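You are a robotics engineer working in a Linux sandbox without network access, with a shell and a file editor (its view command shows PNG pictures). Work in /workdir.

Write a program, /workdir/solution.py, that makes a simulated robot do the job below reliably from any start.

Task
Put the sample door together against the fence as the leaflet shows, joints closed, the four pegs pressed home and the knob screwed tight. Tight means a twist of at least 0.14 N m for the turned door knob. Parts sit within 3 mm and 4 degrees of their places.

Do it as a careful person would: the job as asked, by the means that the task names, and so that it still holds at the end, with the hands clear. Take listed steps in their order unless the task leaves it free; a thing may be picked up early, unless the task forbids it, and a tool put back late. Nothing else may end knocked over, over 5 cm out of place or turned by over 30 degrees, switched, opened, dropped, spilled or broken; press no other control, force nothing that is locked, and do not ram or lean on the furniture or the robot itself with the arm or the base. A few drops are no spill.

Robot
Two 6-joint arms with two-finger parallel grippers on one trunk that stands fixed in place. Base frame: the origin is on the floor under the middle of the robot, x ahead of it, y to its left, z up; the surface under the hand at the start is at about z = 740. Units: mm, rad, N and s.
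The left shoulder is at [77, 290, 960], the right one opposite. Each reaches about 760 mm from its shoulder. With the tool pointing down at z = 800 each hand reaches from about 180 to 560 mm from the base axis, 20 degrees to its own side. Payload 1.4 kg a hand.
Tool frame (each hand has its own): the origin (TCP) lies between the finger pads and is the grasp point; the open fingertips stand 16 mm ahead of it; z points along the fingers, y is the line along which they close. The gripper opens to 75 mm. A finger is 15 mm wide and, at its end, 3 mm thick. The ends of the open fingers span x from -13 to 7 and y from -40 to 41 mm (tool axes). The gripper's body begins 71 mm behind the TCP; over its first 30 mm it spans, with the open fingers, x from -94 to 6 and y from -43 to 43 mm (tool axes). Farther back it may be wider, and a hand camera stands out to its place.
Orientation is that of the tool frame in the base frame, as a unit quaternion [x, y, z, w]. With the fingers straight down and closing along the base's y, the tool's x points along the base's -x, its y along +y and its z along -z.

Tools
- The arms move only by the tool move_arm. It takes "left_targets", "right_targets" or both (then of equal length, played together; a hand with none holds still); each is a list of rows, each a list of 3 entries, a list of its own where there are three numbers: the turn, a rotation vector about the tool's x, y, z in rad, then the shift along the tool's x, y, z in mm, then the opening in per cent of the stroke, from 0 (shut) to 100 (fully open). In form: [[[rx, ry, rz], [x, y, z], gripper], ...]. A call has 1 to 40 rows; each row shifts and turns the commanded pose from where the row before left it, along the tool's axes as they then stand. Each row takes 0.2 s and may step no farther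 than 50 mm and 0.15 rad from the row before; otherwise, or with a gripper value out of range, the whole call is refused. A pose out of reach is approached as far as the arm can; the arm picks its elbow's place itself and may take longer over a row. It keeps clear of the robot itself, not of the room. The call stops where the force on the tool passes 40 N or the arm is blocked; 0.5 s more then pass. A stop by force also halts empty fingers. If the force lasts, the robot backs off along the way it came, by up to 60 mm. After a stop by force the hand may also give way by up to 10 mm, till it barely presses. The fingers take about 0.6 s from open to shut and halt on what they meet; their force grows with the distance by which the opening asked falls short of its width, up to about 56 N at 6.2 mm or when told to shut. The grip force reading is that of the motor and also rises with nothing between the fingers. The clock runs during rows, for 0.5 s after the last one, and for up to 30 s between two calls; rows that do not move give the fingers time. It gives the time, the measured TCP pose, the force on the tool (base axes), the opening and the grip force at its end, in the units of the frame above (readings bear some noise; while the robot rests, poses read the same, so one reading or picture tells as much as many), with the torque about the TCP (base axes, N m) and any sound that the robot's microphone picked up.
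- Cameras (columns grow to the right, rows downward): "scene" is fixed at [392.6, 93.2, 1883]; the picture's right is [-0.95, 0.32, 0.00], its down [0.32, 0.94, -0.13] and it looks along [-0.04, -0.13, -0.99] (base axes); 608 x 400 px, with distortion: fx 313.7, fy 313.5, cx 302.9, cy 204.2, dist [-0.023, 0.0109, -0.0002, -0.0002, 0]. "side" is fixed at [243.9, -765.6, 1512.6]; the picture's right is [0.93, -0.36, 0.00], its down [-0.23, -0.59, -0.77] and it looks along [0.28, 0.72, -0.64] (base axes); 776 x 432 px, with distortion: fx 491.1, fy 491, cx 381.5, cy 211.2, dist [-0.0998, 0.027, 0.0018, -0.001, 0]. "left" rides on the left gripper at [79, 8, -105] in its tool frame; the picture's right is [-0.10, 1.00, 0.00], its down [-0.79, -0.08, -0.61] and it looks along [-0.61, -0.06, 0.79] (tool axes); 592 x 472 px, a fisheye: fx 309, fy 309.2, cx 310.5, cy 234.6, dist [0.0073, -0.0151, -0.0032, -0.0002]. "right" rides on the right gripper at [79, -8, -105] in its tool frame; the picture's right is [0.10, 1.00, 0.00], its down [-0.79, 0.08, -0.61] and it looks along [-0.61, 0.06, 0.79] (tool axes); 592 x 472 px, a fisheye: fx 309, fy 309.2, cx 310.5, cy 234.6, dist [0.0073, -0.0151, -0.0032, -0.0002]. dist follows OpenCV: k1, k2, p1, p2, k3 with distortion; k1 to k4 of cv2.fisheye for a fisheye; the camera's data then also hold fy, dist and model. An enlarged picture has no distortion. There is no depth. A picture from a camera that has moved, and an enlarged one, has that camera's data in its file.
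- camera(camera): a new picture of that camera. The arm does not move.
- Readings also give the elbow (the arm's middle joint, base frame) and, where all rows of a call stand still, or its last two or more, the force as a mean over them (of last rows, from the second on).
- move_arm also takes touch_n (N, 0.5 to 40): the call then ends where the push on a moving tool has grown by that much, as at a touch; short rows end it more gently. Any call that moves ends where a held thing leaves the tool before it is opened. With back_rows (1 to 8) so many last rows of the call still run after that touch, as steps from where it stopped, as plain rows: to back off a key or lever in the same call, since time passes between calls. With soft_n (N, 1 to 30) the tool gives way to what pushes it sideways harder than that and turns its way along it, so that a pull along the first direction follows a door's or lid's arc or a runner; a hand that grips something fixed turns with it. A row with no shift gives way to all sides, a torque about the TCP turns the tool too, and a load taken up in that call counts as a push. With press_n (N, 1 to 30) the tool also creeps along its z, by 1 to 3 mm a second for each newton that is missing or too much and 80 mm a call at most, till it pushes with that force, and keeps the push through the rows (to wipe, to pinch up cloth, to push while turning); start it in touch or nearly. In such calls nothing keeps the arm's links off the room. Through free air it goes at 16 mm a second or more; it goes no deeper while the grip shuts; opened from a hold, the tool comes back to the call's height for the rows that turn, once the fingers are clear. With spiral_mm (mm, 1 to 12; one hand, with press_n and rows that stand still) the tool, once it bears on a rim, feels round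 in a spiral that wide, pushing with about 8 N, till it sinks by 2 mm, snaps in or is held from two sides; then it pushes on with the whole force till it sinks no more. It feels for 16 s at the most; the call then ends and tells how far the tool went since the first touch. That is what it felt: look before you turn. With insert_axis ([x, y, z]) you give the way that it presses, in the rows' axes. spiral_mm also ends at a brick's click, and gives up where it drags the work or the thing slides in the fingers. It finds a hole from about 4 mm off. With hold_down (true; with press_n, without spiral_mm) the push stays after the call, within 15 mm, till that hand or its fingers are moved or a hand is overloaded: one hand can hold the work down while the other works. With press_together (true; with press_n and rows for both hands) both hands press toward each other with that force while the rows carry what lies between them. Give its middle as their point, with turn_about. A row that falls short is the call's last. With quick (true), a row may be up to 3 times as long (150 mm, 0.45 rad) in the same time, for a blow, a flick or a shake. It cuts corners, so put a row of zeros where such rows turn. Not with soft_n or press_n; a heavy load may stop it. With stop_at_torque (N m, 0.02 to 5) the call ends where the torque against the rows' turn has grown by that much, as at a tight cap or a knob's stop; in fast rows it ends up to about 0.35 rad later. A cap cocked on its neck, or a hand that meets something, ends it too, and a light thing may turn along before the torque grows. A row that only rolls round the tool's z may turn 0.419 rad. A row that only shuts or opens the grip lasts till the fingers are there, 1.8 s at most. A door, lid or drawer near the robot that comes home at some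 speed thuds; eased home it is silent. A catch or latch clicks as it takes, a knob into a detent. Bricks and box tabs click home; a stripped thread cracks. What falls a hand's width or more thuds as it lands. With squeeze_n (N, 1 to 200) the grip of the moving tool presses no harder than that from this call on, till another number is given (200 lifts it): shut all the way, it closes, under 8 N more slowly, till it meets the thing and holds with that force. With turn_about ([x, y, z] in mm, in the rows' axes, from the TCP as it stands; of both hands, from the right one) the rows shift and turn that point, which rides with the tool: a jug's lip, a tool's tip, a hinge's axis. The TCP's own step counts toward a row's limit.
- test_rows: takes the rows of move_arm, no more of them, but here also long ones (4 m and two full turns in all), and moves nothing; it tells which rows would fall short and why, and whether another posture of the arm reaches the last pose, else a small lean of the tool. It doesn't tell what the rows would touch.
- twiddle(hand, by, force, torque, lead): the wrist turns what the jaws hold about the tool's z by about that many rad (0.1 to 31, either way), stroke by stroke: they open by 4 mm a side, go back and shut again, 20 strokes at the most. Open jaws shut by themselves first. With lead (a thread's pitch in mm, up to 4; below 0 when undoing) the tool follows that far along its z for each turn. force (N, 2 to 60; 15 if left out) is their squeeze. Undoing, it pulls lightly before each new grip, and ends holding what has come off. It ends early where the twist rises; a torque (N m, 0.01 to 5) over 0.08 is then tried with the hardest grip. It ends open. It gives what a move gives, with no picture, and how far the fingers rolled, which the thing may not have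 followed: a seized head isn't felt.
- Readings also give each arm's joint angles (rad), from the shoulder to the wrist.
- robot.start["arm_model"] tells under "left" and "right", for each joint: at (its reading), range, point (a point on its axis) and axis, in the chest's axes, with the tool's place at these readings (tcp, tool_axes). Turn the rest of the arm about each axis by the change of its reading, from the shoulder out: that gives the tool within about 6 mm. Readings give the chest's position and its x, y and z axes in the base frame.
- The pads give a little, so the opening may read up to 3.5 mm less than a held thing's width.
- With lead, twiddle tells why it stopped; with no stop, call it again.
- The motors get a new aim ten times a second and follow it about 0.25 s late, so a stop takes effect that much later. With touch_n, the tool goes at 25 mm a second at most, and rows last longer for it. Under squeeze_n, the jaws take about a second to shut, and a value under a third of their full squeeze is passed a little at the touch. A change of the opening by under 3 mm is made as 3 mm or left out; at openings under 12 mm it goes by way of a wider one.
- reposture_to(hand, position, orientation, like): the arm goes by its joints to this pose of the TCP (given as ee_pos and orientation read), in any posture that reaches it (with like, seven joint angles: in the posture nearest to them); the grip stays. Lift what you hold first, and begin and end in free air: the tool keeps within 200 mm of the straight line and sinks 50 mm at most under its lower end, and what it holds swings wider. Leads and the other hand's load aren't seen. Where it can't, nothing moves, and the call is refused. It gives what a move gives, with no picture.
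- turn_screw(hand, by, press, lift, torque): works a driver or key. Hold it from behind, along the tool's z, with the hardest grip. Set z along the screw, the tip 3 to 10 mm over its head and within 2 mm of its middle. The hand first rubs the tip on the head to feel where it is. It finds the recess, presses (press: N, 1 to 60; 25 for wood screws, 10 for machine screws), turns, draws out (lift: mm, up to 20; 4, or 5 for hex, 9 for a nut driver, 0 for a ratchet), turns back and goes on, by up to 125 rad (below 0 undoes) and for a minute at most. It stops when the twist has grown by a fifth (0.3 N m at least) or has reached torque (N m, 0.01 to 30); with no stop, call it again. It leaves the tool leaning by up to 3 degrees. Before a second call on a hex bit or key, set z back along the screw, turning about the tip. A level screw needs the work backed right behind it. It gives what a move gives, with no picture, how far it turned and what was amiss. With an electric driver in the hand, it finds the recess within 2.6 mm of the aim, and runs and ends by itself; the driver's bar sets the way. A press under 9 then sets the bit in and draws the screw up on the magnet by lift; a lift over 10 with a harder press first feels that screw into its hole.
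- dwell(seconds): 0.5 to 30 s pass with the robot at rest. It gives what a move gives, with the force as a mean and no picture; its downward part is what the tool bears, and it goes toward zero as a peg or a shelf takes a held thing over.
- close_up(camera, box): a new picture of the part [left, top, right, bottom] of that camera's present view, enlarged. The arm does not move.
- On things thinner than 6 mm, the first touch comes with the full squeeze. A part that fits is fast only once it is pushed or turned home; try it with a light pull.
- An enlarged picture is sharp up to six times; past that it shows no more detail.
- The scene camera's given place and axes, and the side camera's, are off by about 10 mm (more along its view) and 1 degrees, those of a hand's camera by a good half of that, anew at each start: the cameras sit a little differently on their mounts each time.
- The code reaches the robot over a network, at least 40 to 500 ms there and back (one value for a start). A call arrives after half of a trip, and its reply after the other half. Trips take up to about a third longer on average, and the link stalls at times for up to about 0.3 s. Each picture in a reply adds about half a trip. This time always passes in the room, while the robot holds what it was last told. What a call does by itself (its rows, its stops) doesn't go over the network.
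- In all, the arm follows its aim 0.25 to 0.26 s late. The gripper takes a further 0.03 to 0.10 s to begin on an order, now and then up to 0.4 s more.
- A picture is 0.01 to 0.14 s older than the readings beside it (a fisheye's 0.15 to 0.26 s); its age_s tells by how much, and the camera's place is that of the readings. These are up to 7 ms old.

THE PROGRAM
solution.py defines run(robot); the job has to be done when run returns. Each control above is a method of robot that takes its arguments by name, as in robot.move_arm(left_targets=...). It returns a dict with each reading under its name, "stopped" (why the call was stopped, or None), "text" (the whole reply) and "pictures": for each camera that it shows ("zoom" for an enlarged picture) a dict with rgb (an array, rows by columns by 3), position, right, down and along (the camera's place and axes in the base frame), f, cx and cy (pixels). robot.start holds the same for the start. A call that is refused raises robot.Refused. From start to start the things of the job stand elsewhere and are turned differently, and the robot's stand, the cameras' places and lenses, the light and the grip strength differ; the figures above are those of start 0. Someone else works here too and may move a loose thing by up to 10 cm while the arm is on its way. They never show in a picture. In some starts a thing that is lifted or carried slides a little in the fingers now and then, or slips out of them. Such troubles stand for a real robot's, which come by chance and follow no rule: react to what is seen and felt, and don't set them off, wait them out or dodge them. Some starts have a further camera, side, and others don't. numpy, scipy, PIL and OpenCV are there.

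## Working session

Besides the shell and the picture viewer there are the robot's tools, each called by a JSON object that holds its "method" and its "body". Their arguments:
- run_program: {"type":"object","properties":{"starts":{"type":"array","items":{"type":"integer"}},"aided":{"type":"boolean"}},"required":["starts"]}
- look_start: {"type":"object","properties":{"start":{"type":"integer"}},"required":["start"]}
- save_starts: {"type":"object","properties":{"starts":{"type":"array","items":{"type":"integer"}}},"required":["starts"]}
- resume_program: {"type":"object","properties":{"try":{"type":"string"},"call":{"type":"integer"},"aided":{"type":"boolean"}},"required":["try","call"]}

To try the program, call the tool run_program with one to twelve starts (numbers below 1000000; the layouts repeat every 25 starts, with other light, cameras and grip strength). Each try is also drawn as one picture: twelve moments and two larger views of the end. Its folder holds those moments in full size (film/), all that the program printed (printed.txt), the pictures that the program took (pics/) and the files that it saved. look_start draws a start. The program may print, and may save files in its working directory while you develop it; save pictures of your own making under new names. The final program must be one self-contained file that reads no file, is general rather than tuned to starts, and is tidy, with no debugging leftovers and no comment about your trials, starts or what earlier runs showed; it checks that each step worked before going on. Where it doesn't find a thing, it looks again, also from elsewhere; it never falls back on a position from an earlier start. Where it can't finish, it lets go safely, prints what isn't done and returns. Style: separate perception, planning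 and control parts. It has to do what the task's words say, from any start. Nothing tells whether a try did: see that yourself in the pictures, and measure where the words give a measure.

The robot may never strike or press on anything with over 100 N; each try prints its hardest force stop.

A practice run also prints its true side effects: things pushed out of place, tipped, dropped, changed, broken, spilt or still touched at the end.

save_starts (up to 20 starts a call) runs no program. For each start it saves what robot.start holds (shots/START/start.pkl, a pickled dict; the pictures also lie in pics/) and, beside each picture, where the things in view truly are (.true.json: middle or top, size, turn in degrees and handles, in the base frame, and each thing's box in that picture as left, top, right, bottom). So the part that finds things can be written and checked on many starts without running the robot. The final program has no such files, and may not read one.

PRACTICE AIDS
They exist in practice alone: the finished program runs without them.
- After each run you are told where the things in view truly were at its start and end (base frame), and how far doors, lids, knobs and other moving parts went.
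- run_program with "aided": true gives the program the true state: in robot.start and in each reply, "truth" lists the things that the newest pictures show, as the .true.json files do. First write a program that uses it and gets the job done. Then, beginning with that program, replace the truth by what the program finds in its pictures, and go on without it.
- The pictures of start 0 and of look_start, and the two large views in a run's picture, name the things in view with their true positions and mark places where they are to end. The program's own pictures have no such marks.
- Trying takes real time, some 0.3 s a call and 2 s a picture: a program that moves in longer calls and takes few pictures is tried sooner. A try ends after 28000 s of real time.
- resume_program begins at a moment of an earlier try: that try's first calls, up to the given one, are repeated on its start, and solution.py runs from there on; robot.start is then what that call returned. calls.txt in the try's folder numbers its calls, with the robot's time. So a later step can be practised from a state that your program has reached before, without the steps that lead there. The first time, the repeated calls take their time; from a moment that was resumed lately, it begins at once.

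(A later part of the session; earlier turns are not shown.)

```bash
cd /workdir && cat src/60_skills.py
```

```text
# ----------------------------------------------------------------------------
# Control: handling the parts
# ----------------------------------------------------------------------------

PARKED = np.array([-1.05, 0.0, 1.8, 1.3, math.pi / 2, 0.0])
LOOKOUTS = ((-40, 90, 130, 0, 0.3), (-90, 130, 100, -1.2, 0.2), (-20, 250, 90, 0, 0.3), (-20, 380, 150, 0, 0.4),
            (-140, 380, 130, 0, 0), (-140, 200, 130, 0, 0), (-140, 20, 130, 0, 0))
COARSE = spread(1.5, 1.2, 1.3, 1.5)
UP = np.array([0.0, 0.0, 1.0])
HOVER = 3.5
SLIDING_FORCE = 0.6
TIGHT = 0.2
PITCH = 0.7
SLIPPING_SQUEEZE = 32


class Worker:
    """Picks, places and pushes parts with one hand at a time, while the other keeps out of the way."""

    def __init__(self, robot):
        self.robot = robot
        self.bench = Bench(robot)
        self.arms = [Arm(robot, side) for side in ("left", "right")]
        self.planner = Planner(self.arms, self.bench)
        for arm in self.arms:
            arm.calibration = Calibration(arm.chain, self.bench.frame)

    def lift_needed(self, arm, tool):
        """How far a tool pose has to rise till the fingers, and what they hold, clear everything on the kit."""
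        points = [carry(tool, finger_shape(0).corners)]
        if arm.held:
            points.append(carry(tool @ arm.hold, arm.held.shape.corners))
        tops = [carry(part.pose, part.shape.corners)[:, 2].max() + 14 for part in self.bench.parts]
        return max([TRAVEL_HEIGHT] + tops) - np.vstack(points)[:, 2].min()

    def lift_off(self, arm):
        """Lift a held part a little. A peg that sits tight in its holder is pulled; anything else that sticks is left."""
        start = arm.tool
        in_holder = arm.held.kind == "peg" and abs(arm.load[1, 3] - HOLDER_Y) < 10
        for pull in (0, 5, 10, 15) if in_holder else (0,):
            arm.line(raised(start, 20), 7, pull * UP, arm.hold[:3, 3])
            if arm.tool[2, 3] > start[2, 3] + 9:
                return
        kind = arm.held.kind
        arm.line(start, force=NO_FORCE)
        self.let_go(arm, None)
        raise Trouble(f"the {kind} is stuck")

    def rise(self, arm):
        if arm.held and self.lift_needed(arm, arm.tool) > 30:
            self.lift_off(arm)
        height = self.lift_needed(arm, arm.tool)
        if height > 5:
            high = raised(arm.tool, height)
            if arm.calibration.margins(np.array([arm.tool, high])).min() > 0.01:
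                arm.line(high, pace=10)
            else:
                arm.dip(-height, TIP)

    def park(self, arm):
        if not arm.parked:
            self.rise(arm)
            arm.swing(arm.calibration.tool(PARKED, arm.play), pace=40)
            arm.parked = True

    def survey(self):
        for arm in self.arms:
            self.park(arm)
        self.bench.survey()

    def look_out(self, arm, x, y, z, yaw, tilt):
        """Look at the arm's own side of the kit from high up. Gives the view."""
        side = 1 if arm.side == "left" else -1
        arm.swing(pointing(x, side * y, z, side * yaw, tilt))
        return self.bench.look(arm)[0]

    def employ(self, arm):
        """Get a hand ready to move over the kit. The first time, it gets its bearings."""
        for other in self.arms:
            if other is not arm:
                self.park(other)
        arm.parked = False
        if arm.mount is None:
            arm.calibration = Calibration(arm.chain, self.bench.frame)
            for lookout in LOOKOUTS[:3]:
                self.look_out(arm, *lookout)
        self.rise(arm)

    def scout(self, kind):
        """Look for a missing part with the hands' cameras."""
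        for arm, lookout in itertools.product(self.arms, LOOKOUTS):
            if self.bench.missing(kind):
                self.employ(arm)
                with contextlib.suppress(Trouble):
                    self.bench.find_missing([self.look_out(arm, *lookout)])

    def travel(self, arm, tool):
        """Go over a tool pose. A load that juts out toward the leaflet is drawn back first."""
        self.employ(arm)
        jutting = carry(arm.load, arm.held.shape.corners)[:, 0].max() - KIT_HALF[0] if arm.held else 0
        if jutting > 10:
            arm.line(shifted(arm.tool, x=-jutting), pace=20)
        arm.swing(raised(tool, max(self.lift_needed(arm, tool), 15)))

    def reach_for(self, arm, part, tool):
        """Go over a tool pose, given in a part's frame, and look. Tells if the part lies as was thought."""
        planned = grip_frame(arm, part.kind, part.pose)
        self.travel(arm, planned @ tool)
        self.bench.inspect(arm, part)
        return np.all(np.abs(gap(planned, grip_frame(arm, part.kind, part.pose))) < spread(5, 5))

    def pick(self, arm, part, grip):
        """Shut the fingers on a part under the hand, and see how they hold it."""
        arm.set_opening(grip.opening)
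        arm.line(raised(grip_frame(arm, part.kind, part.pose) @ grip.tool, 22))
        if self.bench.look(arm, part)[1].shares[part] < 0.25:
            raise Trouble(f"the {part.kind} has gone from under the hand")
        frame = grip_frame(arm, part.kind, part.pose)
        if grip.opening - grip.width < 12:
            arm.settle(raised(frame @ grip.tool, 20), spread(1, 1, 2, 1.5), TIP)
        arm.line(frame @ grip.tool, pace=5)
        arm.settle(frame @ grip.tool, COARSE if part.kind in FLAT_PARTS else spread(0.9, 3, 1, 1.2))
        if part.kind in ROUND_PARTS:
            part.pose = frame
        arm.shut()
        if not grip.width - 7 < arm.opening < grip.width + 3:
            raise Trouble(f"the fingers missed the {part.kind}")
        self.bench.parts.remove(part)
        arm.held, arm.hold = part, clamped(part.kind, inverse(arm.tool) @ part.pose)
        part.doubt = spread(1.2, 1, 0.2, 0.6) if is_level(part) else spread(3, 6)
        self.bench.look(arm)
        part.doubt = np.maximum(part.doubt, spread(1.5, 1.5))

    def take(self, part, goal, aside=False):
        """Pick a part up in a grip that serves at its goal, and give the arm; or only put it aside.

        On the way it may be drawn nearer, or set down for a new grip.
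        """
        for _ in range(10):
            plan = self.planner.fetch(part, goal, aside)
            if plan is None:
                self.draw_near(part, goal)
                continue
            arm, grip, final = plan
            if self.reach_for(arm, part, grip.tool):
                self.pick(arm, part, grip)
                if final:
                    return arm
                self.set_down(arm, goal, aside)
                if aside:
                    return None
        raise Trouble(f"the {part.kind} doesn't stay where it is seen")

    def draw_near(self, part, goal):
        plan = self.planner.drag(part, goal) if part.kind in ("board", "tongued stile") else None
        if plan is None:
            raise Trouble(f"no hand can take the {part.kind}")
        self.shove(part, lambda: plan[1], plan[0])

    def set_down(self, arm, goal, aside=False):
        """Put the held part on a free piece of the mat."""
        self.rise(arm)
        self.bench.look(arm)
        plan = self.planner.stopover(arm.held, goal, aside, arm) or self.planner.stopover(arm.held, goal, False, arm)
        if plan is None:
            raise Trouble(f"there is no free place for the {arm.held.kind}")
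        self.put(arm, lambda: plan[2], spread(3, 3, 1.5, 1.5))

    def holding_at(self, arm, place):
        """The tool's pose that has the held part at a place."""
        return grip_frame(arm, arm.held.kind, place) @ inverse(arm.hold)

    def carry_to(self, arm, aim):
        """Carry the held part to over its aim, and look from there."""
        self.travel(arm, self.holding_at(arm, aim()))
        self.bench.look(arm)
        if arm.held.kind in FLAT_PARTS:
            above = self.holding_at(arm, raised(aim(), THICKNESS + 6))
            arm.line(above)
            arm.settle(above, 2 * COARSE)
        arm.line(self.holding_at(arm, raised(aim(), HOVER + 2)), pace=6)

    def line_up(self, arm, aim, tolerance, point=(0, 0, 0)):
        """Hold a point of the part just so over its aim that a dip will end there."""
        for _ in range(3):
            self.bench.look(arm)
            lever = carry(arm.hold, point)
            target = shifted(self.holding_at(arm, aim()), *(HOVER * arm.plunge(lever)))
            if arm.is_at(target, 1.3 * tolerance, lever, dipping=True):
                return
            arm.settle(target, tolerance, lever, dipping=True)

    def put(self, arm, aim, tolerance, point=(0, 0, 0)):
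        """Set the held part down on the mat. The aim is a function, as every look may correct it."""
        self.carry_to(arm, aim)
        self.line_up(arm, aim, tolerance, point)
        for _ in range(3):
            if arm.load[2, 3] > 0.6:
                arm.dip(arm.load[2, 3] + 0.6, arm.hold[:3, 3])
        self.let_go(arm, 0.0)

    def let_go(self, arm, height):
        """Open the fingers on a part that stands at a height, or at its own if that is None, and see where it is."""
        part, place = arm.held, arm.load
        arm.held = None
        self.bench.parts.append(part)
        part.pose = flat(*place[:2, 3], yaw_of(place), place[2, 3] if height is None else height)
        part.doubt = spread(0.3, 0.01, 2, 0.03) if height is None else level_doubt(1.5, 1)
        arm.set_opening(arm.opening + 2 + 2 * FINGER_ROOM)
        self.rise(arm)
        self.bench.look(arm, part)

    def withdraw(self, arm, x):
        """Draw the held part back out of the frame, turning it straight about the end that is least far in."""
        load = arm.load
        yaw = round(yaw_of(load) / math.pi) * math.pi
        behind = load[0, 3] - abs(math.sin(yaw_of(load))) * arm.held.shape.high[1]
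        for place in (behind, min(x, behind)):
            arm.line(self.holding_at(arm, flat(place, load[1, 3], yaw, load[2, 3] + 0.5)), 3, NO_FORCE)
        self.bench.unsettle()

    def get_behind(self, part, aim, side, along):
        """Set the fingers just off a flat part's +x or -x side. Gives the arm and its tool's pose in the part's frame."""
        back = flat(6 * side, 0)
        for _ in range(3):
            way = self.planner.way(part, pushers(part.kind, side, along), [part.pose @ back, aim()])
            if way is None:
                raise Trouble(f"no hand can push the {part.kind}")
            arm, grip = way
            if self.reach_for(arm, part, back @ grip.tool):
                arm.set_opening(grip.opening)
                start = part.pose @ back
                arm.line(start @ grip.tool, pace=6)
                arm.settle(start @ grip.tool, spread(1.2, 1, 1.3, 1.5), TIP)
                return arm, shifted(grip.tool, y=-arm.error(start @ grip.tool, TIP)[:3] @ start[:3, 1])
        raise Trouble(f"the {part.kind} doesn't stay where it is seen")

    def note_push(self, arm, part, tool):
        reached = arm.tool @ inverse(tool)
        part.pose, part.doubt = flat(*reached[:2, 3], yaw_of(reached)), level_doubt(2.5, 2)
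        self.bench.unsettle()

    def guide(self, arm, part, aim, tool, mouth):
        """Push a stile over the tips of both tenons by short steps, looking after each to keep it on its line.

        Gives the tool's pose in the stile's frame as corrected, and whether the stile went on squarely.
        """
        x, y = part.pose[:2, 3]
        for _ in range(12):
            x = min(x + 4, part.pose[0, 3] + 8)
            y += np.clip(aim()[1, 3] - part.pose[1, 3], -3, 3)
            arm.line(flat(x, y) @ tool, 3, np.array([SLIDING_FORCE, 0, 0]))
            before = part.pose
            self.note_push(arm, part, tool)
            part.pose = flat(max(before[0, 3], part.pose[0, 3]), before[1, 3])
            self.bench.look(arm, part)
            square = abs(yaw_of(part.pose)) < 0.025
            if part.pose[0, 3] > mouth + (6 if square else 0):
                break
        return shifted(tool, y=y - part.pose[1, 3]), square

    def shove(self, part, aim, side, force=0.0, along=0, mouth=None):
        """Slide a flat part over the mat to its aim, with the fingers against its +x or -x side."""
        arm, tool = self.get_behind(part, aim, side, along)
        square = True
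        if mouth is not None:
            tool, square = self.guide(arm, part, aim, tool, mouth)
        if square:
            start, place = part.pose, aim()
            direction = -side * place[:3, 0]
            length = np.linalg.norm(gap(start, place)[:3])
            for way in [*np.arange(10, length - 4, 20), length]:
                target = blend(start, place, way / max(length, 1e-6)) @ tool
                arm.line(target, 5, NO_FORCE)
                short = arm.error(target, TIP)[:3] @ direction
                if short > 7:
                    break
            if force:
                arm.line(shifted(target, *(direction * (1 - short))), 5, force * direction)
            self.note_push(arm, part, tool)
        arm.line(raised(part.pose @ flat(6 * side, 0) @ tool, 4), force=NO_FORCE)
        self.rise(arm)
        self.bench.look(arm, part)

    def steer(self, rail, side, place):
        """Swing a rail's free end sideways to where a pose has it, by shutting the fingers round its tenon."""
        way = self.planner.way(rail, tenon_grips(side), [place])
        if way is None:
            raise Trouble("no hand can reach the rail's tenon")
        arm, grip = way
        self.travel(arm, place @ grip.tool)
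        arm.set_opening(grip.opening)
        arm.line(place @ grip.tool, pace=6)
        self.bench.look(arm)
        arm.settle(place @ grip.tool, np.r_[2, 0.5, spread(0, 1.5, 1.5, 2)[2:]], TIP)
        arm.set_opening(grip.width - 0.5)
        arm.set_opening(grip.opening)
        self.bench.unsettle()
        self.rise(arm)
        self.bench.look(arm, rail)

    def seek(self, arm, aim):
        """Lower the held peg till it drops into its hole, or the knob till it drops over the stud."""
        self.carry_to(arm, aim)
        seeker = Seeker()
        for _ in range(12):
            self.line_up(arm, lambda: shifted(aim(), *seeker.best()), spread(0.4, 5, 1.2, 1.3))
            for _ in range(2):
                if gap(aim(), arm.load)[2] > -2.5:
                    arm.dip(gap(aim(), arm.load)[2] + 4, arm.hold[:3, 3])
            eye = self.bench.look(arm)[0].pose[:3, 3]
            foot, rim = arm.held.pose[:3, 3], aim()[:3, 3]
            if foot[2] < rim[2] - 2.2:
                return
            touching = eye + (foot - eye) * (eye[2] - rim[2]) / (eye[2] - foot[2])
            arm.hold = inverse(arm.tool) @ shifted(arm.load, *(touching - foot))
            seeker.missed((touching - rim)[:2])
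            arm.dip(-HOVER, arm.hold[:3, 3])
        raise Trouble(f"the {arm.held.kind} doesn't find its seat")

    def press(self, arm, hole):
        """Press the held peg down its hole, harder as long as it doesn't go on. Gives the height of its foot."""
        force = 0.0
        while force < 17:
            height = arm.load[2, 3]
            target = self.holding_at(arm, pose((*hole[:2, 3], max(height - 4, -1))))
            arm.line(target, 2, force * np.array([0.1, 0, -1]), arm.hold[:3, 3])
            if arm.load[2, 3] > height - 1.5:
                force += 4
        arm.relax()
        self.bench.unsettle()
        self.bench.look(arm)
        return arm.load[2, 3]

    def start_thread(self, arm, stud):
        """Set the held knob on the stud and turn it with a push, so that its thread takes."""
        tool = flat(0, 0, -heading(inverse(arm.hold))) @ inverse(arm.hold)
        first, last = self.planner.sweep(arm, stud(), tool)
        arm.hold = inverse(flat(0, 0, first - arm.calibration.bearing(stud())) @ tool)
        self.seek(arm, stud)
        arm.line(arm.tool, force=-4 * UP, point=arm.hold[:3, 3])
        arm.orbit(arm.tool, arm.load[:3, 3], last - first, force=-8 * UP)
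        arm.relax()
        self.bench.unsettle()
        self.bench.look(arm)
        if arm.load[2, 3] > STUD_TOP - 4:
            raise Trouble("the knob hasn't gone down over the stud")
        self.let_go(arm, None)

    def close_on(self, arm, knob, stud, tool, squeeze):
        """Look at the knob between the open fingers, and shut them on it."""
        knob.pose, knob.doubt = pose((*stud()[:2, 3], knob.pose[2, 3])), spread(0.7, 0.01, 1.5, 0.03)
        self.bench.unsettle()
        self.bench.look(arm, knob)
        arm.settle(facing(knob.pose, heading(arm.tool)) @ tool, spread(1, 10, 1.3, 1.5))
        arm.shut(squeeze)
        if not 24 < arm.opening < 34:
            raise Trouble("the fingers missed the knob")

    def screw(self, arm, knob, stud, grip):
        """Screw the knob down, stroke by stroke, in a grip that slips once it is tight.

        A first stroke with open fingers shows how much of the twist comes from the arm's own friction.
        """
        first, last = self.planner.sweep(arm, knob.pose, grip.tool)
        self.travel(arm, facing(knob.pose, first) @ grip.tool)
        arm.set_opening(grip.opening)
        self.bench.look(arm)
        arm.line(facing(knob.pose, first) @ grip.tool, pace=5)
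        arm.orbit(facing(knob.pose, first) @ grip.tool, knob.pose[:3, 3], last - first)
        friction, squeeze, tight_strokes = arm.twist, SLIPPING_SQUEEZE, 0
        for _ in range(math.ceil(12 * math.tau / (first - last))):
            arm.orbit(facing(knob.pose, last) @ grip.tool, knob.pose[:3, 3], first - last)
            self.close_on(arm, knob, stud, grip.tool, squeeze)
            push = 6 if knob.pose[2, 3] > STUD_TOP - 7.5 else 2
            arm.orbit(arm.tool, knob.pose[:3, 3], last - first, PITCH * (last - first) / math.tau, -push * UP)
            tight_strokes = tight_strokes + 1 if arm.twist - friction > TIGHT else 0
            if not tight_strokes and knob.pose[2, 3] < THICKNESS + 1 and arm.twist - friction > TIGHT / 2:
                squeeze += 6
            arm.relax()
            arm.set_opening(grip.opening)
            if tight_strokes == 2:
                break
        self.bench.unsettle()
        self.rise(arm)
        self.bench.look(arm, knob)
        if tight_strokes < 2 or knob.pose[2, 3] > THICKNESS + 2:
            raise Trouble("the knob hasn't come tight on its seat")

    def recover(self):
        """After trouble, get both hands empty and clear of the parts."""
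        self.bench.stale = True
        for arm in (arm for arm in self.arms if not arm.parked):
            if arm.held and arm.is_shut:
                arm.held = None
            if arm.held:
                self.unload(arm)
            else:
                arm.relax()
                arm.set_opening(arm.opening + 10)
            self.rise(arm)

    def unload(self, arm):
        """Let go of a part safely: where it is if it stands on something, else on a free piece of the mat."""
        arm.relax()
        part = arm.held
        part.pose = arm.load
        clear = part.bottom - float(ground(self.bench.bodies, part.middle))
        if clear > 2:
            try:
                return self.set_down(arm, Goal([], usual_grips(part.kind)), aside=True)
            except Trouble:
                if not arm.held or arm.is_shut:
                    raise
            part.pose = arm.load
            arm.dip(part.bottom - float(ground(self.bench.bodies, part.middle)), arm.hold[:3, 3])
        return self.let_go(arm, None)
```

```bash
cd /workdir && cat src/70_job.py dev/harness.py dev/sol_full.py dev/show.sh dev/ed.py build.py
```

```text
# ----------------------------------------------------------------------------
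# The job
# ----------------------------------------------------------------------------

TRIES = 8
PEG_SEAT = 3.0


class Job:
    """Does whatever the bench shows to be next in the leaflet's order, till nothing is left."""

    def __init__(self, robot):
        self.worker = Worker(robot)
        self.bench = self.worker.bench
        self.door = Door(self.bench)
        self.begun = set()
        self.tries = collections.Counter()
        self.pushes = collections.Counter()
        self.closed_at = None
        self.tight = False

    def next_step(self):
        """What isn't done yet, and the method with its arguments that does it; None when the door is finished."""
        filled, strays = self.door.filled(), self.door.strays()
        empty = next((slot for slot in SLOTS if slot not in filled), None)
        short = self.short_slots(filled)
        usable = empty and not short and [part.kind for part in strays] == [empty.kind]
        if strays and (short or empty) and not usable:
            return f"clearing the {strays[0].kind} out of the way", self.clear, strays[0]
        upcoming = TONGUED if TONGUED in filled and filled[TONGUED].pose[0, 3] < TONGUED.mouth - 10 else empty
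        crooked = set(short) <= {upcoming} and self.crooked_rail(upcoming, filled)
        if crooked:
            return f"squaring the rails for {upcoming.name}", self.square, crooked, filled
        if short:
            last = list(filled)[-1]
            slot = next((slot for slot in short if slot in RAILS and last is not TONGUED), last)
            return f"pushing {slot.name} home", self.push_home, slot, filled[slot]
        if empty:
            return f"laying {empty.name}", self.lay, empty
        for number, (slot, side) in enumerate(HOLES, 1):
            hole = functools.partial(self.door.hole, slot, side, filled[slot])
            if self.door.standing_at("peg", hole()) not in self.bench.built_in:
                return f"pressing peg {number} home", self.fit_peg, hole, filled[slot]
        if not self.tight:
            return "screwing the knob tight", self.fit_knob, functools.partial(self.door.stud, filled[TONGUED])
        return None

    def short_slots(self, filled):
        """The slots whose parts have yet to be pushed home.

        The tongued stile takes all others along. It is closed by a firm push, and again if it has given since.
        """
        if TONGUED in filled and filled[TONGUED].pose[0, 3] > TONGUED.mouth:
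            return [TONGUED] if self.closed_at is None or filled[TONGUED].pose[0, 3] < self.closed_at - 0.9 else []
        return [slot for slot, part in filled.items() if slot.lacking(part) > 2.5]

    def crooked_rail(self, slot, filled):
        """The rail whose rear tenon has to be set right before a slot's part can come in; None if both will do."""
        if slot not in (*BOARDS, TONGUED):
            return None
        outward = [(self.door.tenon(rail, filled[rail], -1)[1] - filled[GROOVED].pose[1, 3]) * side - HOLE_Y
                   for rail, side in zip(RAILS, both(1))]
        narrowest, widest, skew = (-1.2, 1.2, 2.5) if slot is TONGUED else (-2.5, 6, 3.5)
        if narrowest < sum(outward) < widest and abs(outward[1] - outward[0]) / 2 < skew:
            return None
        return RAILS[np.argmax(np.abs(outward))]

    def choose(self, kind, goal):
        """The loose part of a kind to take next: one that is in the way, else the nearest that a hand can take."""
        if not any(part.kind == kind for part in self.door.loose()):
            self.worker.survey()
            self.worker.scout(kind)
        strays = self.door.strays()
        parts = sorted((part for part in self.door.loose() if part.kind == kind),
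                       key=lambda part: (part not in strays, not is_level(part), round(part.middle[0] / 20), -abs(part.middle[1])))
        if not parts:
            raise Trouble(f"no loose {kind} is to be seen")
        return next((part for part in parts if len(parts) == 1 or self.worker.planner.fetch(part, goal)), parts[0])

    def clear(self, part):
        self.worker.take(part, Goal([], usual_grips(part.kind)), aside=True)

    def lay(self, slot, part=None):
        """Set a part down at the entry of its slot. One that has got stuck on its way in is drawn back first."""
        arm = self.worker.take(part or self.choose(slot.kind, slot.goal), slot.goal)
        if part and arm.load[0, 3] > slot.entry[0, 3] + 2:
            self.worker.withdraw(arm, slot.entry[0, 3])
        self.pushes[slot] = 0
        tolerance = spread(1.5, 1.5, 1.2, 1) if slot in BOARDS else np.r_[1.5, 0.6, spread(0, 0.7, 1.2, 1)[2:]]
        point = (-slot.rear * 99, 1, 0) if slot in RAILS else (0, 0, 0)
        self.worker.put(arm, lambda: self.door.entry(slot), tolerance, point)

    def push_home(self, slot, part):
        """Push a part home, more firmly the second time. If it stays short after that, lay it anew."""
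        tries = self.pushes[slot]
        self.pushes[slot] += 1
        if tries >= (4 if slot is TONGUED else 2) and slot.lacking(part) > 2.5 and not self.door.pegged:
            self.lay(slot, part)
        elif slot is TONGUED:
            self.close(part)
        else:
            self.worker.shove(part, lambda: self.door.home(slot, part), slot.rear, 8.0 if tries else 3.0)
        if slot.lacking(part) <= 2.5:
            self.pushes[slot] = 0
            filled = self.door.filled()
            for held in RAILS if slot is TONGUED else {slot} & {*BOARDS}:
                self.bench.tie(filled[held], filled[GROOVED], filled[GROOVED].pose @ inverse(GROOVED.place) @ held.place)

    def close(self, stile):
        """Push the tongued stile over the tenons. If one end hangs back, that end is pushed level first."""
        x, yaw = stile.pose[0, 3], yaw_of(stile.pose)
        if abs(yaw) > 0.02 and TONGUED.mouth - 3 < x < TONGUED.place[0, 3] - 4:
            aim = flat(x + HOLE_Y * abs(yaw) + 2, 3 * self.door.middle_line(TONGUED) - 2 * stile.pose[1, 3])
            self.worker.shove(stile, lambda: aim, TONGUED.rear, 4.0, along=math.copysign(80, yaw))
            return
        self.worker.shove(stile, lambda: self.door.home(TONGUED, stile), TONGUED.rear, 8.0,
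                          mouth=TONGUED.mouth if x < TONGUED.mouth + 4 else None)
        if TONGUED.lacking(stile) <= 2:
            self.closed_at = min(stile.pose[0, 3], TONGUED.place[0, 3] + 0.3)

    def square(self, slot, filled):
        rail = filled[slot]
        place = shifted(slot.place, x=-slot.lacking(rail), y=filled[GROOVED].pose[1, 3])
        self.worker.steer(rail, slot.rear, place)

    def fit_peg(self, hole, stile):
        goal = Goal([hole(), raised(hole(), PEG_SEAT - THICKNESS)], usual_grips("peg"))
        standing = self.door.standing_at("peg", hole())
        peg = standing or self.choose("peg", goal)
        arm = self.worker.take(peg, goal)
        if not standing:
            self.worker.seek(arm, hole)
        height = self.worker.press(arm, hole())
        self.door.pegged = self.door.filled()
        self.bench.built_in.update(self.door.pegged.values())
        self.worker.let_go(arm, None)
        if height > PEG_SEAT + 1.8:
            raise Trouble("the peg isn't home")
        self.bench.tie(peg, stile, raised(hole(), PEG_SEAT - THICKNESS))

    def fit_knob(self, stud):
        goal = Goal([raised(stud(), -8)], round_grips("knob", (TURNING_TILT,)))
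        knob = self.door.standing_at("knob", stud())
        if knob is None:
            knob = self.choose("knob", goal)
            self.worker.start_thread(self.worker.take(knob, goal), stud)
        self.bench.built_in.add(knob)
        grip = goal.grips[0]
        arm = max(self.worker.arms, key=lambda arm: np.subtract(*self.worker.planner.sweep(arm, knob.pose, grip.tool))
                  - 0.8 * arm.parked)
        self.worker.screw(arm, knob, stud, grip)
        self.tight, self.closed_at = True, None

    def advance(self):
        """Do the next step. Tells if there was none left."""
        if self.bench.stale:
            self.worker.survey()
        step = self.next_step()
        if step is None:
            return True
        self.task, method, *arguments = step
        if self.task not in self.begun:
            self.begun.add(self.task)
            self.tries.clear()
        self.tries[self.task] += 1
        method(*arguments)
        return False

    def run(self):
        self.task = "finding the parts"
        for _ in range(120):
            try:
                if self.advance():
                    self.worker.survey()
                    if self.next_step() is None:
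                        print("The door is finished.")
                        return
            except Trouble as trouble:
                print(f"While {self.task}: {trouble}.")
                self.tries["trouble"] += 0.4
                with contextlib.suppress(Trouble):
                    self.worker.recover()
            if max(self.tries.values(), default=0) > TRIES:
                break
        print(f"Not done: {self.task} and the steps after it.")
        with contextlib.suppress(Trouble):
            self.worker.recover()
            for arm in self.worker.arms:
                self.worker.park(arm)


def run(robot):
    Job(robot).run()
"""dev: logging hooks. use: from harness import *; hook(robot)"""
import sys; sys.path.insert(0,'/workdir/dev')
import lib
from lib import *
import traceback,os
class G: n=0; K=None; truth=[]; f=None; robot=None; calls=0; t=0; pics=True; stop=None
def log(*a):
    if G.f is None: G.f=open('log.txt','w')
    print(f'[{G.calls}]',*a,file=G.f); G.f.flush()
def v(x,n=1): return '('+' '.join(f'{a:.{n}f}' for a in np.ravel(x))+')'
def ps(P): return v([*P[:3,3],np.degrees(yaw_of(P)),np.degrees(lean_of(P))])
def ts(T): return v([*T[:3,3],np.degrees(heading(T)),np.degrees(np.arccos(np.clip(-T[2,2],-1,1)))])
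def es(e): return v(np.r_[e[:3],np.degrees(e[3:])])
class Logged:
    def __init__(s,r): s._r=r; s.start=r.start; s.Refused=r.Refused
    def __getattr__(s,name):
        f=getattr(s._r,name)
        def call(**k):
            out=f(**k); G.calls+=1; G.t=out.get('t',G.t)
            if 'truth' in out and out.get('pictures'): G.truth=out['truth']
            opts={a:b for a,b in k.items() if 'targets' not in a}
            opts.pop('squeeze_n',0)
            if out.get('stopped') or (name not in('camera','close_up') and opts): log(name,opts,'STOP:',out.get('stopped'),[(a,b) for a,b in out.items() if not any(a.startswith(p) for p in('left_','right_','chest','text','truth','pictures','stopped','left joints','right joints'))])
            elif any('heard' in a or 'sound' in a or 'reach' in a for a in out): log(name,[(a,b) for a,b in out.items() if 'heard' in a or 'sound' in a or 'reach' in a])
            return out
        return call
def truth_of(part):
    if G.K is None: return ''
    c=[t for t in G.truth if KINDS.get(t['name'])==part.kind]
    if not c: return 'T?'
    t=min(c,key=lambda t:np.linalg.norm(carry(inverse(G.K),t['centre'])-part.middle))
    return 'T'+v([*(carry(inverse(G.K),t['centre'])-part.middle),wrap(np.radians(t['yaw']+(-90 if part.kind=='tongued stile' else 90)))*57.3,t['tilt']])
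def trace(cls,name,show):
    f=getattr(cls,name)
    def g(self,*a,**k):
        n=G.calls
        try: r=f(self,*a,**k)
        except Trouble as e: log(name,'TROUBLE',e); raise
        s=show(self,r,G.calls-n,*a,**k)
        if s is not None: log(name,s)
        return r
    setattr(cls,name,g)
def show_look(b,r,n,arm,*unsure):
    view,fit=r; G.n+=1
    if G.pics: cv2.imwrite(f'v{G.n:03d}.jpg',draw(view,b.bodies+view.riders,1.5),[1,80])
    d=gap(arm.calibration.camera,view.pose); tool=view.pose@inverse(arm.mount); d=gap(arm.calibration.camera@inverse(arm.mount),tool)
    s=f'#{G.n} {arm.side[0]} {ts(tool)} sh {fit.share:.2f}/{fit.count} d{es(d)} n{n}'
    for p in list(unsure)+([arm.held] if arm.held else []): s+=f' | {p.kind[:7]} {ps(p.pose)} {fit.shares.get(p,-1):.2f}/{fit.counts.get(p,0)} {truth_of(p)}'
    low=[f'{p.kind[:5]}{v(p.pose[:2,3],0)}{fit.shares[p]:.2f}/{fit.counts[p]}' for p in b.parts if fit.counts.get(p,0)>100 and fit.shares[p]<.4]
    return s+(' LOW '+' '.join(low) if low else '')
RAW=[]
def door(w): log('DOOR',' '.join(f'{p.kind[:5]}{ps(p.pose)}{truth_of(p)}' for p in w.bench.parts if abs(p.pose[1,3])<140))
def hook(robot):
    if 'truth' in robot.start:
        k=[t for t in robot.start['truth'] if 'kit' in t['name']]
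        if k: G.K=flat(*k[0]['centre'][:2],0,757)
    trace(Bench,'look',show_look)
    trace(Bench,'survey',lambda b,r,n:' '.join(f'{p.kind[:7]}{ps(p.pose)}' for p in b.parts))
    trace(Bench,'inspect',lambda b,r,n,arm,p:f'{p.kind} {ps(p.pose)}')
    trace(Arm,'settle',lambda a,r,n,T,tol,point=(0,0,0),**k:f'{n}x left {es(a.error(T,point))}' if n else None)
    trace(Arm,'line',lambda a,r,n,T,*x,**k:f'{ts(T)} err {es(a.error(T))} F{v(a.reply[a.side+"_wrist_force"])}'+(f' load {ps(a.load)}' if a.held else '')+(f' f{v(x[1],0)}' if len(x)>1 and np.any(x[1]) else ''))
    trace(Arm,'dip',lambda a,r,n,d,p:f'{d:.1f} -> {ps(a.load) if a.held else ts(a.tool)}')
    trace(Arm,'orbit',lambda a,r,n,s0,c,ang,*x,**k:f'{np.degrees(ang):.0f} -> {ts(a.tool)} lag{v(np.degrees(a.command-a.joints-a.lag.lead(a.joints,0)))} tw {a.twist:.2f} M{v(a.reply[a.side+"_torque"],2)} F{v(a.reply[a.side+"_wrist_force"])} w{a.opening} g{a.reply[a.side+"_gripper_force"]}'+(f' load {ps(a.load)}' if a.held else ''))
    trace(Arm,'swing',lambda a,r,n,T,*x,**k:f'{a.side[0]} {ts(T)} err {es(a.error(T))}')
    trace(Worker,'pick',lambda w,r,n,arm,p,g:f'{p.kind} opening {arm.opening} force {arm.reply[arm.side+"_gripper_force"]}')
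    trace(Planner,'fetch',lambda w,r,n,p,*a:f'{p.kind} '+(f'{r[0].side} grip {ts(r[1].tool)} open {r[1].opening:.0f} final {r[2]}' if r else 'None'))
    trace(Seeker,'missed',lambda s,r,n,o:f'{v(o,2)} next {v(s.best(),2)}')
    adv=Job.advance
    def advance(j):
        if not j.bench.stale:
            G.step=getattr(G,'step',0)+1; st=j.next_step(); checkpoint(j,f'{G.calls}'); log('=====',st and st[0],f't={G.t:.0f} real={time.time()-G.t0:.0f}')
            if G.stop and G.stop(j,st): raise KeyError('stop')
        return adv(j)
    Job.advance=advance; G.t0=time.time()
    G.robot=Logged(robot); return G.robot
def guarded(f,robot):
    t=time.time()
    try: f(hook(robot))
    except Exception: log(traceback.format_exc()); print(traceback.format_exc()[-900:])
    print('real %.0f s, cpu %.0f s, looks %d'%(time.time()-t,time.process_time(),G.n))

class _P(pickle.Pickler):
    def persistent_id(s,o): return 'robot' if isinstance(o,Logged) else None
class _U(pickle.Unpickler):
    def persistent_load(s,i): return G.robot
def checkpoint(w,name):
    with open(f'cp_{name}.pkl','wb') as f: _P(f).dump((w,G.calls,G.K,G.n))
    door(w)
def restore(path):
    w,G.calls,G.K,G.n=_U(open('/workdir/runs/'+path,'rb')).load()
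    b=w.bench
    if not hasattr(w,'begun'): w.begun=set()
    if not hasattr(b,'ties'):
        b.ties={}; b.built_in=set(); w.door.pegged=None; w.tight=False; f=w.door.filled()
        for sl in BOARDS:
            if sl in f and sl.lacking(f[sl])<3: b.tie(f[sl],f[GROOVED],f[GROOVED].pose@inverse(GROOVED.place)@sl.place)
        for sl,sd in HOLES if b.fastened else ():
            h=w.door.hole(sl,sd,f[sl]); p=w.door.standing_at('peg',h)
            if p in b.fastened: b.tie(p,f[sl],raised(h,-15)); w.door.pegged=f; b.built_in.update(f.values())
    return w
import sys; sys.path.insert(0,'/workdir/dev')
from harness import *
def run(robot): guarded(lambda r: Job(r).run(), robot)
#!/bin/bash
# show.sh run from to [grep -v pattern]
awk -F'[][]' -v a=$2 -v b=$3 '$2>=a && $2<=b' /workdir/runs/$1/log.txt | grep -vE "DOOR|survey|inspect${4:+|$4}" | sed -E 's/ F\([^)]*\)//; s/ n[0-9] \|//; s/ d\(([^ ]+ [^ ]+ [^ ]+) [^)]*\)/ d(\1)/; s/ err \(([^ ]+ [^ ]+ [^ ]+) [^)]*\)/ e(\1)/; s/-0\.0/0/g; s/\.0([ )])/\1/g; s/; the commanded pose.*//' | cut -c1-${W:-170}
def sub(f,a,b,n=1):
    f='/workdir/'+f; s=open(f).read(); assert s.count(a)>=1,(f,a); open(f,'w').write(s.replace(a,b) if n==0 else s.replace(a,b,n))
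def between(f,a,b,new):
    f='/workdir/'+f; s=open(f).read(); i=s.index(a); j=s.index(b,i) if b else len(s); open(f,'w').write(s[:i]+new+s[j:])
import glob,sys
out=''.join(open(f).read() for f in sorted(glob.glob('/workdir/src/*.py')))
open(sys.argv[1] if len(sys.argv)>1 else '/workdir/solution.py','w').write(out)
```

```bash
cd /workdir && cat solution.py | head -70; W=230 dev/show.sh 032_start9 0 2000 | tail -60; nproc
```

```text
import sys; sys.path.insert(0,'/workdir/dev')
from harness import *
def main(robot):
    j=restore('025_start9/cp_655.pkl'); w=j.worker; b=j.bench
    f=j.door.filled(); hole=j.door.hole(GROOVED,-1,f[GROOVED]); peg=j.door.standing_at('peg',hole)
    b.ties.pop(peg,0)
    goal = Goal([hole, raised(hole, PEG_SEAT - THICKNESS)], usual_grips("peg"))
    arm=w.take(peg,goal); q=arm.joints.copy(); pt=arm.hold[:3,3]; start=arm.tool
    def ramp(name,direction,forces,opts=lambda F:{},shape=lambda c:c):
        log('RAMP',name)
        for F in forces:
            c=shape(q+arm.lag.lead(q,0)+arm.leaning(q,np.array(direction)*F,pt))
            try: arm.send([c],2,**opts(F))
            except Trouble as e:
                log('R',name,F,'offset',es(gap(arm.chain.place(q),arm.chain.place(c))),'STOPPED'); break
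            e=gap(arm.chain.place(arm.joints),arm.chain.place(c))
            log('R',name,F,'off %.0f mm %.1f deg'%(np.linalg.norm(e[:3]),np.degrees(np.linalg.norm(e[3:]))),'moved',es(gap(start,arm.tool)),'F',v(arm.reply['right_wrist_force']),arm.reply['text'][-230:] if opts(F) and F==forces[0] else '')
        else: arm.send([q+arm.lag.lead(q,0)],2)
        if opts(1): arm.find_command(2*FRICTION_LAG)
        arm.run([q],NO_FORCE)
        arm.run([q],NO_FORCE); log('back',es(gap(start,arm.tool)))
    ramp('vertical',(0,0,-1),[8,12,14,16,17,18,19,20,21,22,24,26])
    ramp('outward',(0.4,0.1,-1),[12,16,20,22,24,26,28,30,32,34])
    ramp('touch',(0,0,-1),[12,16,20,24,28],lambda F:{'soft_n':30})
    ramp('press',(0,0,-1),[12,16,20,24,28],lambda F:{'press_n':min(30,0.82*F)})
def run(robot): guarded(main,robot)
[655] fetch peg right grip (-11.9 0 37.8 0 35) open 24 final True
[656] swing r (95.9 -113.1 69 16 35) e(-0.2 -0.2 -2)
[657] look #177 r (96.8 -113.3 71.4 16 35.3) sh 0.88/606 d(0.7 -0.4 0.5) peg (106.5 -109.8 3 0 0) 0.83/59 T(-0.5 -0.2 0.5 117 0)
[659] line (95.1 -113.1 62.8 16 35) e(0.6 0.4 0.5)
[660] look #178 r (94.3 -114 61.9 15.8 34.6) sh 0.87/615 d(-0.2 -0.5 -0.4) peg (106.6 -109.8 3 0 0) 0.74/57 T(-0.6 -0.2 0.5 117 0)
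[661] line (95.2 -113.1 40.8 16 35) e(-0.1 0.4 -0.6)
[663] look #179 r (95.9 -113.3 40.8 16 35.1) sh 0.82/515 d(0 -0.1 0.2) peg (106.6 -109.7 3.3 16 0) 0.68/19 T(0.4 -0.3 0.2 117 0)
[663] pick peg opening 6.6 force 60.1
[663] RAMP vertical
[664] R vertical 8 off 58 mm 9.4 deg moved (-1.1 -0.3 -1.3 -0.1 0.2 0) F (3 0.3 8.3) 
[665] R vertical 12 off 87 mm 14.3 deg moved (-2.1 -0.6 -2.3 -0.1 0.5 0) F (1.2 -0.8 9.9) 
[666] R vertical 14 off 101 mm 16.5 deg moved (-3.1 -0.9 -3.4 -0.2 0.8 0) F (-0.5 -0.4 13.3) 
[667] move_arm {} STOP: stopped in row 3 (right hand): the arm was blocked
[667] R vertical 16 offset (-84 -22.5 -83.9 -5.4 19.2 0.4) STOPPED
[669] back (-0.2 -0.6 -0.6 0 0 -0.1)
[669] RAMP outward
[670] R outward 12 off 48 mm 5.4 deg moved (-1 -0.3 -2.6 -0.1 0.2 0) F (-2.1 -1.8 11.1) 
[671] R outward 16 off 66 mm 7.5 deg moved (-0.8 -0.3 -3.2 0 0.1 0) F (-2.9 -0.9 15.8) 
[672] R outward 20 off 83 mm 9.5 deg moved (-1 -0.3 -3.8 0 0.1 0) F (-5.6 -1.7 18.9) 
[673] R outward 22 off 92 mm 10.5 deg moved (-1.2 -0.4 -4.2 0 0.2 0) F (-6.3 -2.1 20.5) 
[674] R outward 24 off 101 mm 11.6 deg moved (-0.7 -0.2 -4.6 0 0 0) F (-6.8 -1.7 20.9) 
[675] R outward 26 off 109 mm 12.8 deg moved (-0.5 -0.1 -5.1 0 -0.1 0) F (-8 -2.5 22.7) 
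[676] R outward 28 off 118 mm 13.9 deg moved (-0.3 0 -5.9 0.1 -0.2 0) F (-10.1 -3.2 26.3) 
[677] R outward 30 off 125 mm 14.8 deg moved (-0.7 -0.1 -7.5 0.1 -0.1 0) F (-9.3 -2.8 27) 
[678] move_arm {} STOP: stopped in row 3 (right hand): the arm was blocked
[678] R outward 32 offset (-70 -20.2 -120.8 -4.2 15.2 0) STOPPED
[680] back (1.6 0.7 -1.1 0.1 -0.2 0)
[680] RAMP touch
[681] move_arm {'soft_n': 30} STOP: None [('t', 1093.6), ('stops so far', 2)]
[681] R touch 12 off 87 mm 14.4 deg moved (-0.9 0 -4.1 -0.1 0.4 0) F (1.5 -0.7 13.5) right_elbow: [290.0, -228.9, 1104.9]
right joints allow a turn about the tool's z of: [1.92, -2.094]
[682] move_arm {'soft_n': 30} STOP: stopped in row 3 (right hand): the arm was blocked
[682] R touch 16 offset (-84 -22.5 -83.9 -5.4 19.2 0.4) STOPPED
[684] back (1.5 0 -1.2 0.1 -0.3 0)
[684] RAMP press
[685] move_arm {'press_n': 9.84} STOP: None [('t', 1099), ('stops so far', 3)]
[685] R press 12 off 87 mm 13.9 deg moved (-0.4 0.1 -4.5 -0.3 0.9 0.1) F (-5.5 -2.3 14.5) 0.063]
right joints allow a turn about the tool's z of: [1.92, -2.094]
[686] move_arm {'press_n': 13.12} STOP: stopped in row 3 (right hand): the arm was blocked
[686] R press 16 offset (-84 -22.5 -83.9 -5.4 19.2 0.4) STOPPED
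[688] back (1.4 0.1 -1.7 0.1 -0.4 0.1)
2
```

```bash
cd /workdir && for r in 031_start0 031_start8 031_start11; do echo $r; grep -n "=====\|snap" runs/$r/log.txt | cut -c1-120 | tail -22; done; W=200 dev/show.sh 031_start3 403 480
```

```text
031_start0
143:[139] ===== pushing board 1 home t=279 real=417
164:[158] ===== laying board 2 t=315 real=485
190:[181] ===== pushing board 2 home t=353 real=543
210:[199] ===== laying board 3 t=394 real=605
237:[224] ===== pushing board 3 home t=441 real=686
254:[239] ===== laying board 4 t=477 real=752
280:[263] ===== pushing board 4 home t=522 real=834
296:[277] ===== squaring the rails for the tongued stile t=554 real=880
304:[287] ===== laying the tongued stile t=569 real=895
332:[315] ===== pushing the tongued stile home t=610 real=966
359:[340] ===== pressing peg 1 home t=647 real=1063
457:[466] move_arm [('heard', 'snap')]
463:[471] ===== pressing peg 2 home t=789 real=1380
543:[577] move_arm [('heard', 'snap')]
552:[585] ===== pushing the tongued stile home t=933 real=1672
564:[596] ===== pressing peg 3 home t=950 real=1697
592:[624] move_arm [('heard', 'snap')]
599:[630] ===== pressing peg 4 home t=1001 real=1792
645:[685] ===== screwing the knob tight t=1070 real=1928
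721:[800] ===== pushing the tongued stile home t=1370 real=2471
732:[809] ===== pushing the tongued stile home t=1387 real=2495
744:[819] ===== None t=1402 real=2513
031_start8
197:[197] ===== pushing board 1 home t=387 real=580
219:[217] ===== laying board 2 t=435 real=665
248:[247] ===== pushing board 2 home t=490 real=755
267:[265] ===== laying board 3 t=527 real=830
292:[288] ===== pushing board 3 home t=569 real=889
309:[303] ===== laying board 4 t=600 real=935
345:[344] ===== pushing board 4 home t=675 real=1058
360:[358] ===== squaring the rails for the tongued stile t=703 real=1108
368:[368] ===== squaring the rails for the tongued stile t=719 real=1130
377:[379] ===== laying the tongued stile t=744 real=1158
405:[407] ===== squaring the rails for the tongued stile t=791 real=1253
420:[431] ===== pushing the tongued stile home t=837 real=1299
443:[452] ===== pressing peg 1 home t=869 real=1362
513:[552] move_arm [('heard', 'snap')]
520:[558] ===== pressing peg 2 home t=1009 real=1673
584:[637] ===== pressing peg 3 home t=1136 real=1877
623:[676] move_arm [('heard', 'snap')]
630:[682] ===== pressing peg 4 home t=1209 real=2023
691:[760] move_arm [('heard', 'snap')]
700:[768] ===== screwing the knob tight t=1326 real=2269
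818:[939] ===== pushing the tongued stile home t=1705 real=2936
829:[948] ===== None t=1723 real=2961
031_start11
239:[232] ===== pushing board 3 home t=500 real=758
252:[243] ===== pushing board 3 home t=530 real=802
267:[256] ===== laying board 4 t=553 real=849
293:[280] ===== pushing board 4 home t=602 real=923
309:[295] ===== squaring the rails for the tongued stile t=638 real=983
341:[332] ===== pushing the tongued stile home t=703 real=1096
360:[349] ===== pushing the tongued stile home t=733 real=1161
371:[358] ===== pushing the tongued stile home t=748 real=1187
383:[368] ===== pressing peg 1 home t=765 real=1214
480:[483] move_arm [('heard', 'snap')]
488:[490] ===== pressing peg 2 home t=918 real=1521
536:[547] ===== pressing peg 2 home t=1020 real=1666
586:[631] move_arm [('heard', 'snap')]
591:[635] ===== pressing peg 3 home t=1158 real=1865
618:[662] move_arm [('heard', 'snap')]
627:[670] ===== pushing the tongued stile home t=1217 real=1980
638:[679] ===== pressing peg 4 home t=1234 real=2004
667:[715] move_arm [('heard', 'snap')]
676:[723] ===== screwing the knob tight t=1298 real=2123
794:[885] ===== pushing the tongued stile home t=1660 real=2732
806:[895] ===== pushing the tongued stile home t=1680 real=2757
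818:[905] ===== None t=1696 real=2778
[403] look #94 r (-104.5 -3.3 67.5 -0.1 20.1) sh 0.82/1268 d(-0.6 0.2 -0.7) tongued (-69.8 -0.8 0 0 0) 0.93/367 T(0.3 -0.2 -0.5 0 0)
[403] ===== pressing peg 1 home t=796 real=1278
[403] fetch peg right grip (-11.9 0 37.8 0 35) open 24 final True
[403] fetch peg right grip (-11.9 0 37.8 0 35) open 24 final True
[404] swing r (-6.7 -373.5 67.8 -7.3 35) e(-0.6 -5.4 0.4)
[405] look #95 r (-7.9 -368.4 66 -6.9 34.2) sh 0.76/672 d(-1.8 -0.3 -1.5) peg (7 -375.4 2 0 0) 0.78/59 T(-2 0.4 -0.5 90 0)
[407] line (-4.8 -373.9 61.8 -7.3 35) e(0.2 -1.8 -0.5)
[408] look #96 r (-5.2 -373 62.4 -7.5 34.9) sh 0.75/648 d(-0.2 -0.9 0.1) peg (7.1 -375.3 2 0 0) 0.80/56 T(-2.1 0.3 -0.5 90 0)
[409] line (-4.7 -373.8 39.8 -7.3 35) e(-0.9 0.3 -0.5)
[411] look #97 r (-3.5 -374.1 39.9 -7.4 35.3) sh 0.76/476 d(-0.3 0.1 -0.4) peg (6.8 -375.4 1.6 -7.3 0.1) 0.35/26 T(-1.8 0.4 0.9 91 0)
[411] pick peg opening 6.6 force 51.7
[412] line (-3.5 -374.1 59.9 -7.4 35.3) e(-0.7 -0.2 -0.5) load (7.5 -375.2 22.1 -7.2 0.2)
[413] line (-2.7 -374 89.3 -7.4 35.3) e(-0.9 -0.5 -2.5) load (8.5 -374.7 53.5 -7.2 0.3)
[414] swing r (97.2 -114.3 89.3 21.1 35.3) e(-1.4 5.3 -3.2)
[415] look #98 r (98.1 -120.7 91.9 20.4 35.6) sh 0.92/465 d(-0.5 -1.1 -0.7) peg (108.2 -117 54.1 20.5 0.3) 0.65/51 T(-3.1 -1 1.4 119 0)
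[416] line (97.1 -114.2 61.4 21.1 35.3) e(-2.2 1.5 -1.8) load (109.3 -112 25.3 21 0.1)
[417] look #99 r (98.9 -116 62.6 20.8 35.3) sh 0.89/418 d(-0.4 -0.3 -0.5) peg (108.9 -112.2 24.9 21 0.1) 0.63/52 T(-2.9 -0.8 1.6 120 0)
[423] settle 6x left (0.8 0.3 1.3 -0.2 -0.9 0)
[424] look #100 r (96.9 -114.3 56.7 21 34.3) sh 0.92/398 d(-1 0 -1.3) peg (105.9 -110.4 18.3 21.2 1) 0.69/51 T(-2.2 -0.5 1.2 121 1)
[430] settle 6x left (0.8 0.2 1.4 -0.1 -0.6 -0.3)
[431] look #101 r (98 -113.9 58.3 21.4 34.6) sh 0.92/399 d(-0.3 0.1 -0.2) peg (106 -110.5 18.1 21.6 0.5) 0.63/54 T(-2.2 -0.5 2.4 121 1)
[432] settle 1x left (-0.2 0.3 0.9 0 0 -0.8)
[433] dip 6.6 -> (106.5 -111 14.1 22 0.5)
[434] look #102 r (99 -113.8 55.3 21.9 34.7) sh 0.91/399 d(0.6 0.4 1.1) peg (106.9 -110.5 14.8 22.1 0.3) 0.68/41 T(-1 -0.5 3.7 122 0)
[435] line (99 -113.7 51.3 21 35) e(-1.2 -1.1 -1.6) load (108.4 -109.1 12.4 21.6 0.2)
[436] line (99 -113.7 48.9 21 35) e(-1 -1 -1.1) load (108.2 -109.3 9.5 21.6 0.1)
[437] line (99 -113.7 46 21 35) e(-1.2 -1.2 -0.5) load (108.4 -109.1 6 21.5 0.2)
[438] line (99 -113.7 42.5 21 35) e(-1.2 -1.3 -0.7) load (108.3 -109.1 2.8 21.5 0.1)
[439] line (99 -113.7 39.5 21 35) e(-1.3 -1 -1.6) load (108.5 -109.3 0.6 21.4 0.2)
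[440] line (99 -113.7 39.5 21 35) e(-1.1 -0.8 -1.5) load (108.5 -109.5 0.5 21.3 0.4)
[441] line (99 -113.7 39.5 21 35) e(0.1 0 1.7) load (107.1 -110.4 -2.7 21.4 0.1) f(0 0 -4)
[442] line (99 -113.7 39.5 21 35) e(0.9 0.1 -0.1) load (106.2 -110.6 -0.9 21.4 0.1) f(0 0 -4)
[443] line (99 -113.7 39.5 21 35) e(0.9 0 2.6) load (106 -110.5 -3.7 21.2 0.3) f(1 0 -8)
[444] line (99 -113.7 39.5 21 35) e(0.6 0.5 2.2) load (106.6 -110.9 -3.2 21.3 0.1) f(1 0 -8)
[445] line (99 -113.7 39.5 21 35) e(2.3 0.9 5) load (104.1 -111.6 -6.2 21.3 1.1) f(1 0 -12)
[446] line (99 -113.7 39.5 21 35) e(1.3 0.4 4.4) load (105.6 -110.9 -5.5 21.3 0.5) f(1 0 -12)
[447] move_arm [('heard', 'snap')]
[447] line (99 -113.7 39.5 21 35) e(3.3 1.1 7.2) load (103.4 -111.7 -8.3 21.1 0.6) f(2 0 -16)
[448] move_arm {} STOP: stopped in row 7 (right hand): the arm was blocked
[448] line TROUBLE the right arm stopped short: stopped in row 7 (right hand): the arm was blocked
[451] line (98 -113.9 67.9 21.1 34.9) e(2.8 1.1 6.9)
[452] look #103 r (95.1 -115.3 60.5 21.2 33.5) sh 0.87/472 d(-0.1 -0.2 -0.5) peg (106.2 -110.7 -2 21.4 0) 0.62/52 T(-0.2 -0.3 4.5 121 0)
[453] line (95.1 -115.3 67.9 21.2 33.5) e(1.3 -1.2 0.8)
[454] swing r (-322.3 -505.1 232 -59.1 1.3) e(3.7 0.9 -1.2)
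[459] swing l (-111.3 -1.2 68 -0.2 32) e(-5.7 -2.7 -2.5)
[460] look #104 l (-106.3 1.6 69.6 0.2 32) sh 0.78/1439 d(-0.6 0.1 -0.9) tongued (-70.1 -0.9 0 -0.1 0) 0.87/402 T(-0.4 -0.1 -0.5 0 0)
[462] line (-109.5 -0.8 21.5 -0.1 32) e(-1.9 0.4 -0.5)
[464] settle 2x left (0.4 -0.6 0.1 0.1 -0.4 -0.1)
[465] line (-103.5 -0.4 21.5 0 32) e(2.1 2.5 -1)
[466] line (-104.6 -0.4 21.5 0 32) e(-1.2 0.6 -1.5) f(8 0 0)
[467] line (-109.3 -1.1 25.5 0.2 32) e(-1.6 -2.1 0.1)
[468] line (-107.7 1.1 68 0.3 32.2) e(-1.5 1.1 -1)
[469] look #105 l (-106.3 -0.3 68.9 0.2 32.5) sh 0.79/1408 d(-0.1 -0.2 -0.1) tongued (-69.7 -0.9 0 0 0) 0.87/403 T(0.2 -0.1 -0.5 0 0)
[469] ===== pressing peg 1 home t=906 real=1472
[469] fetch peg None
[472] swing l (-331.5 473.3 227.8 57.4 1.1) e(0 1.2 1.2)
[476] fetch peg None
[480] fetch peg None
```

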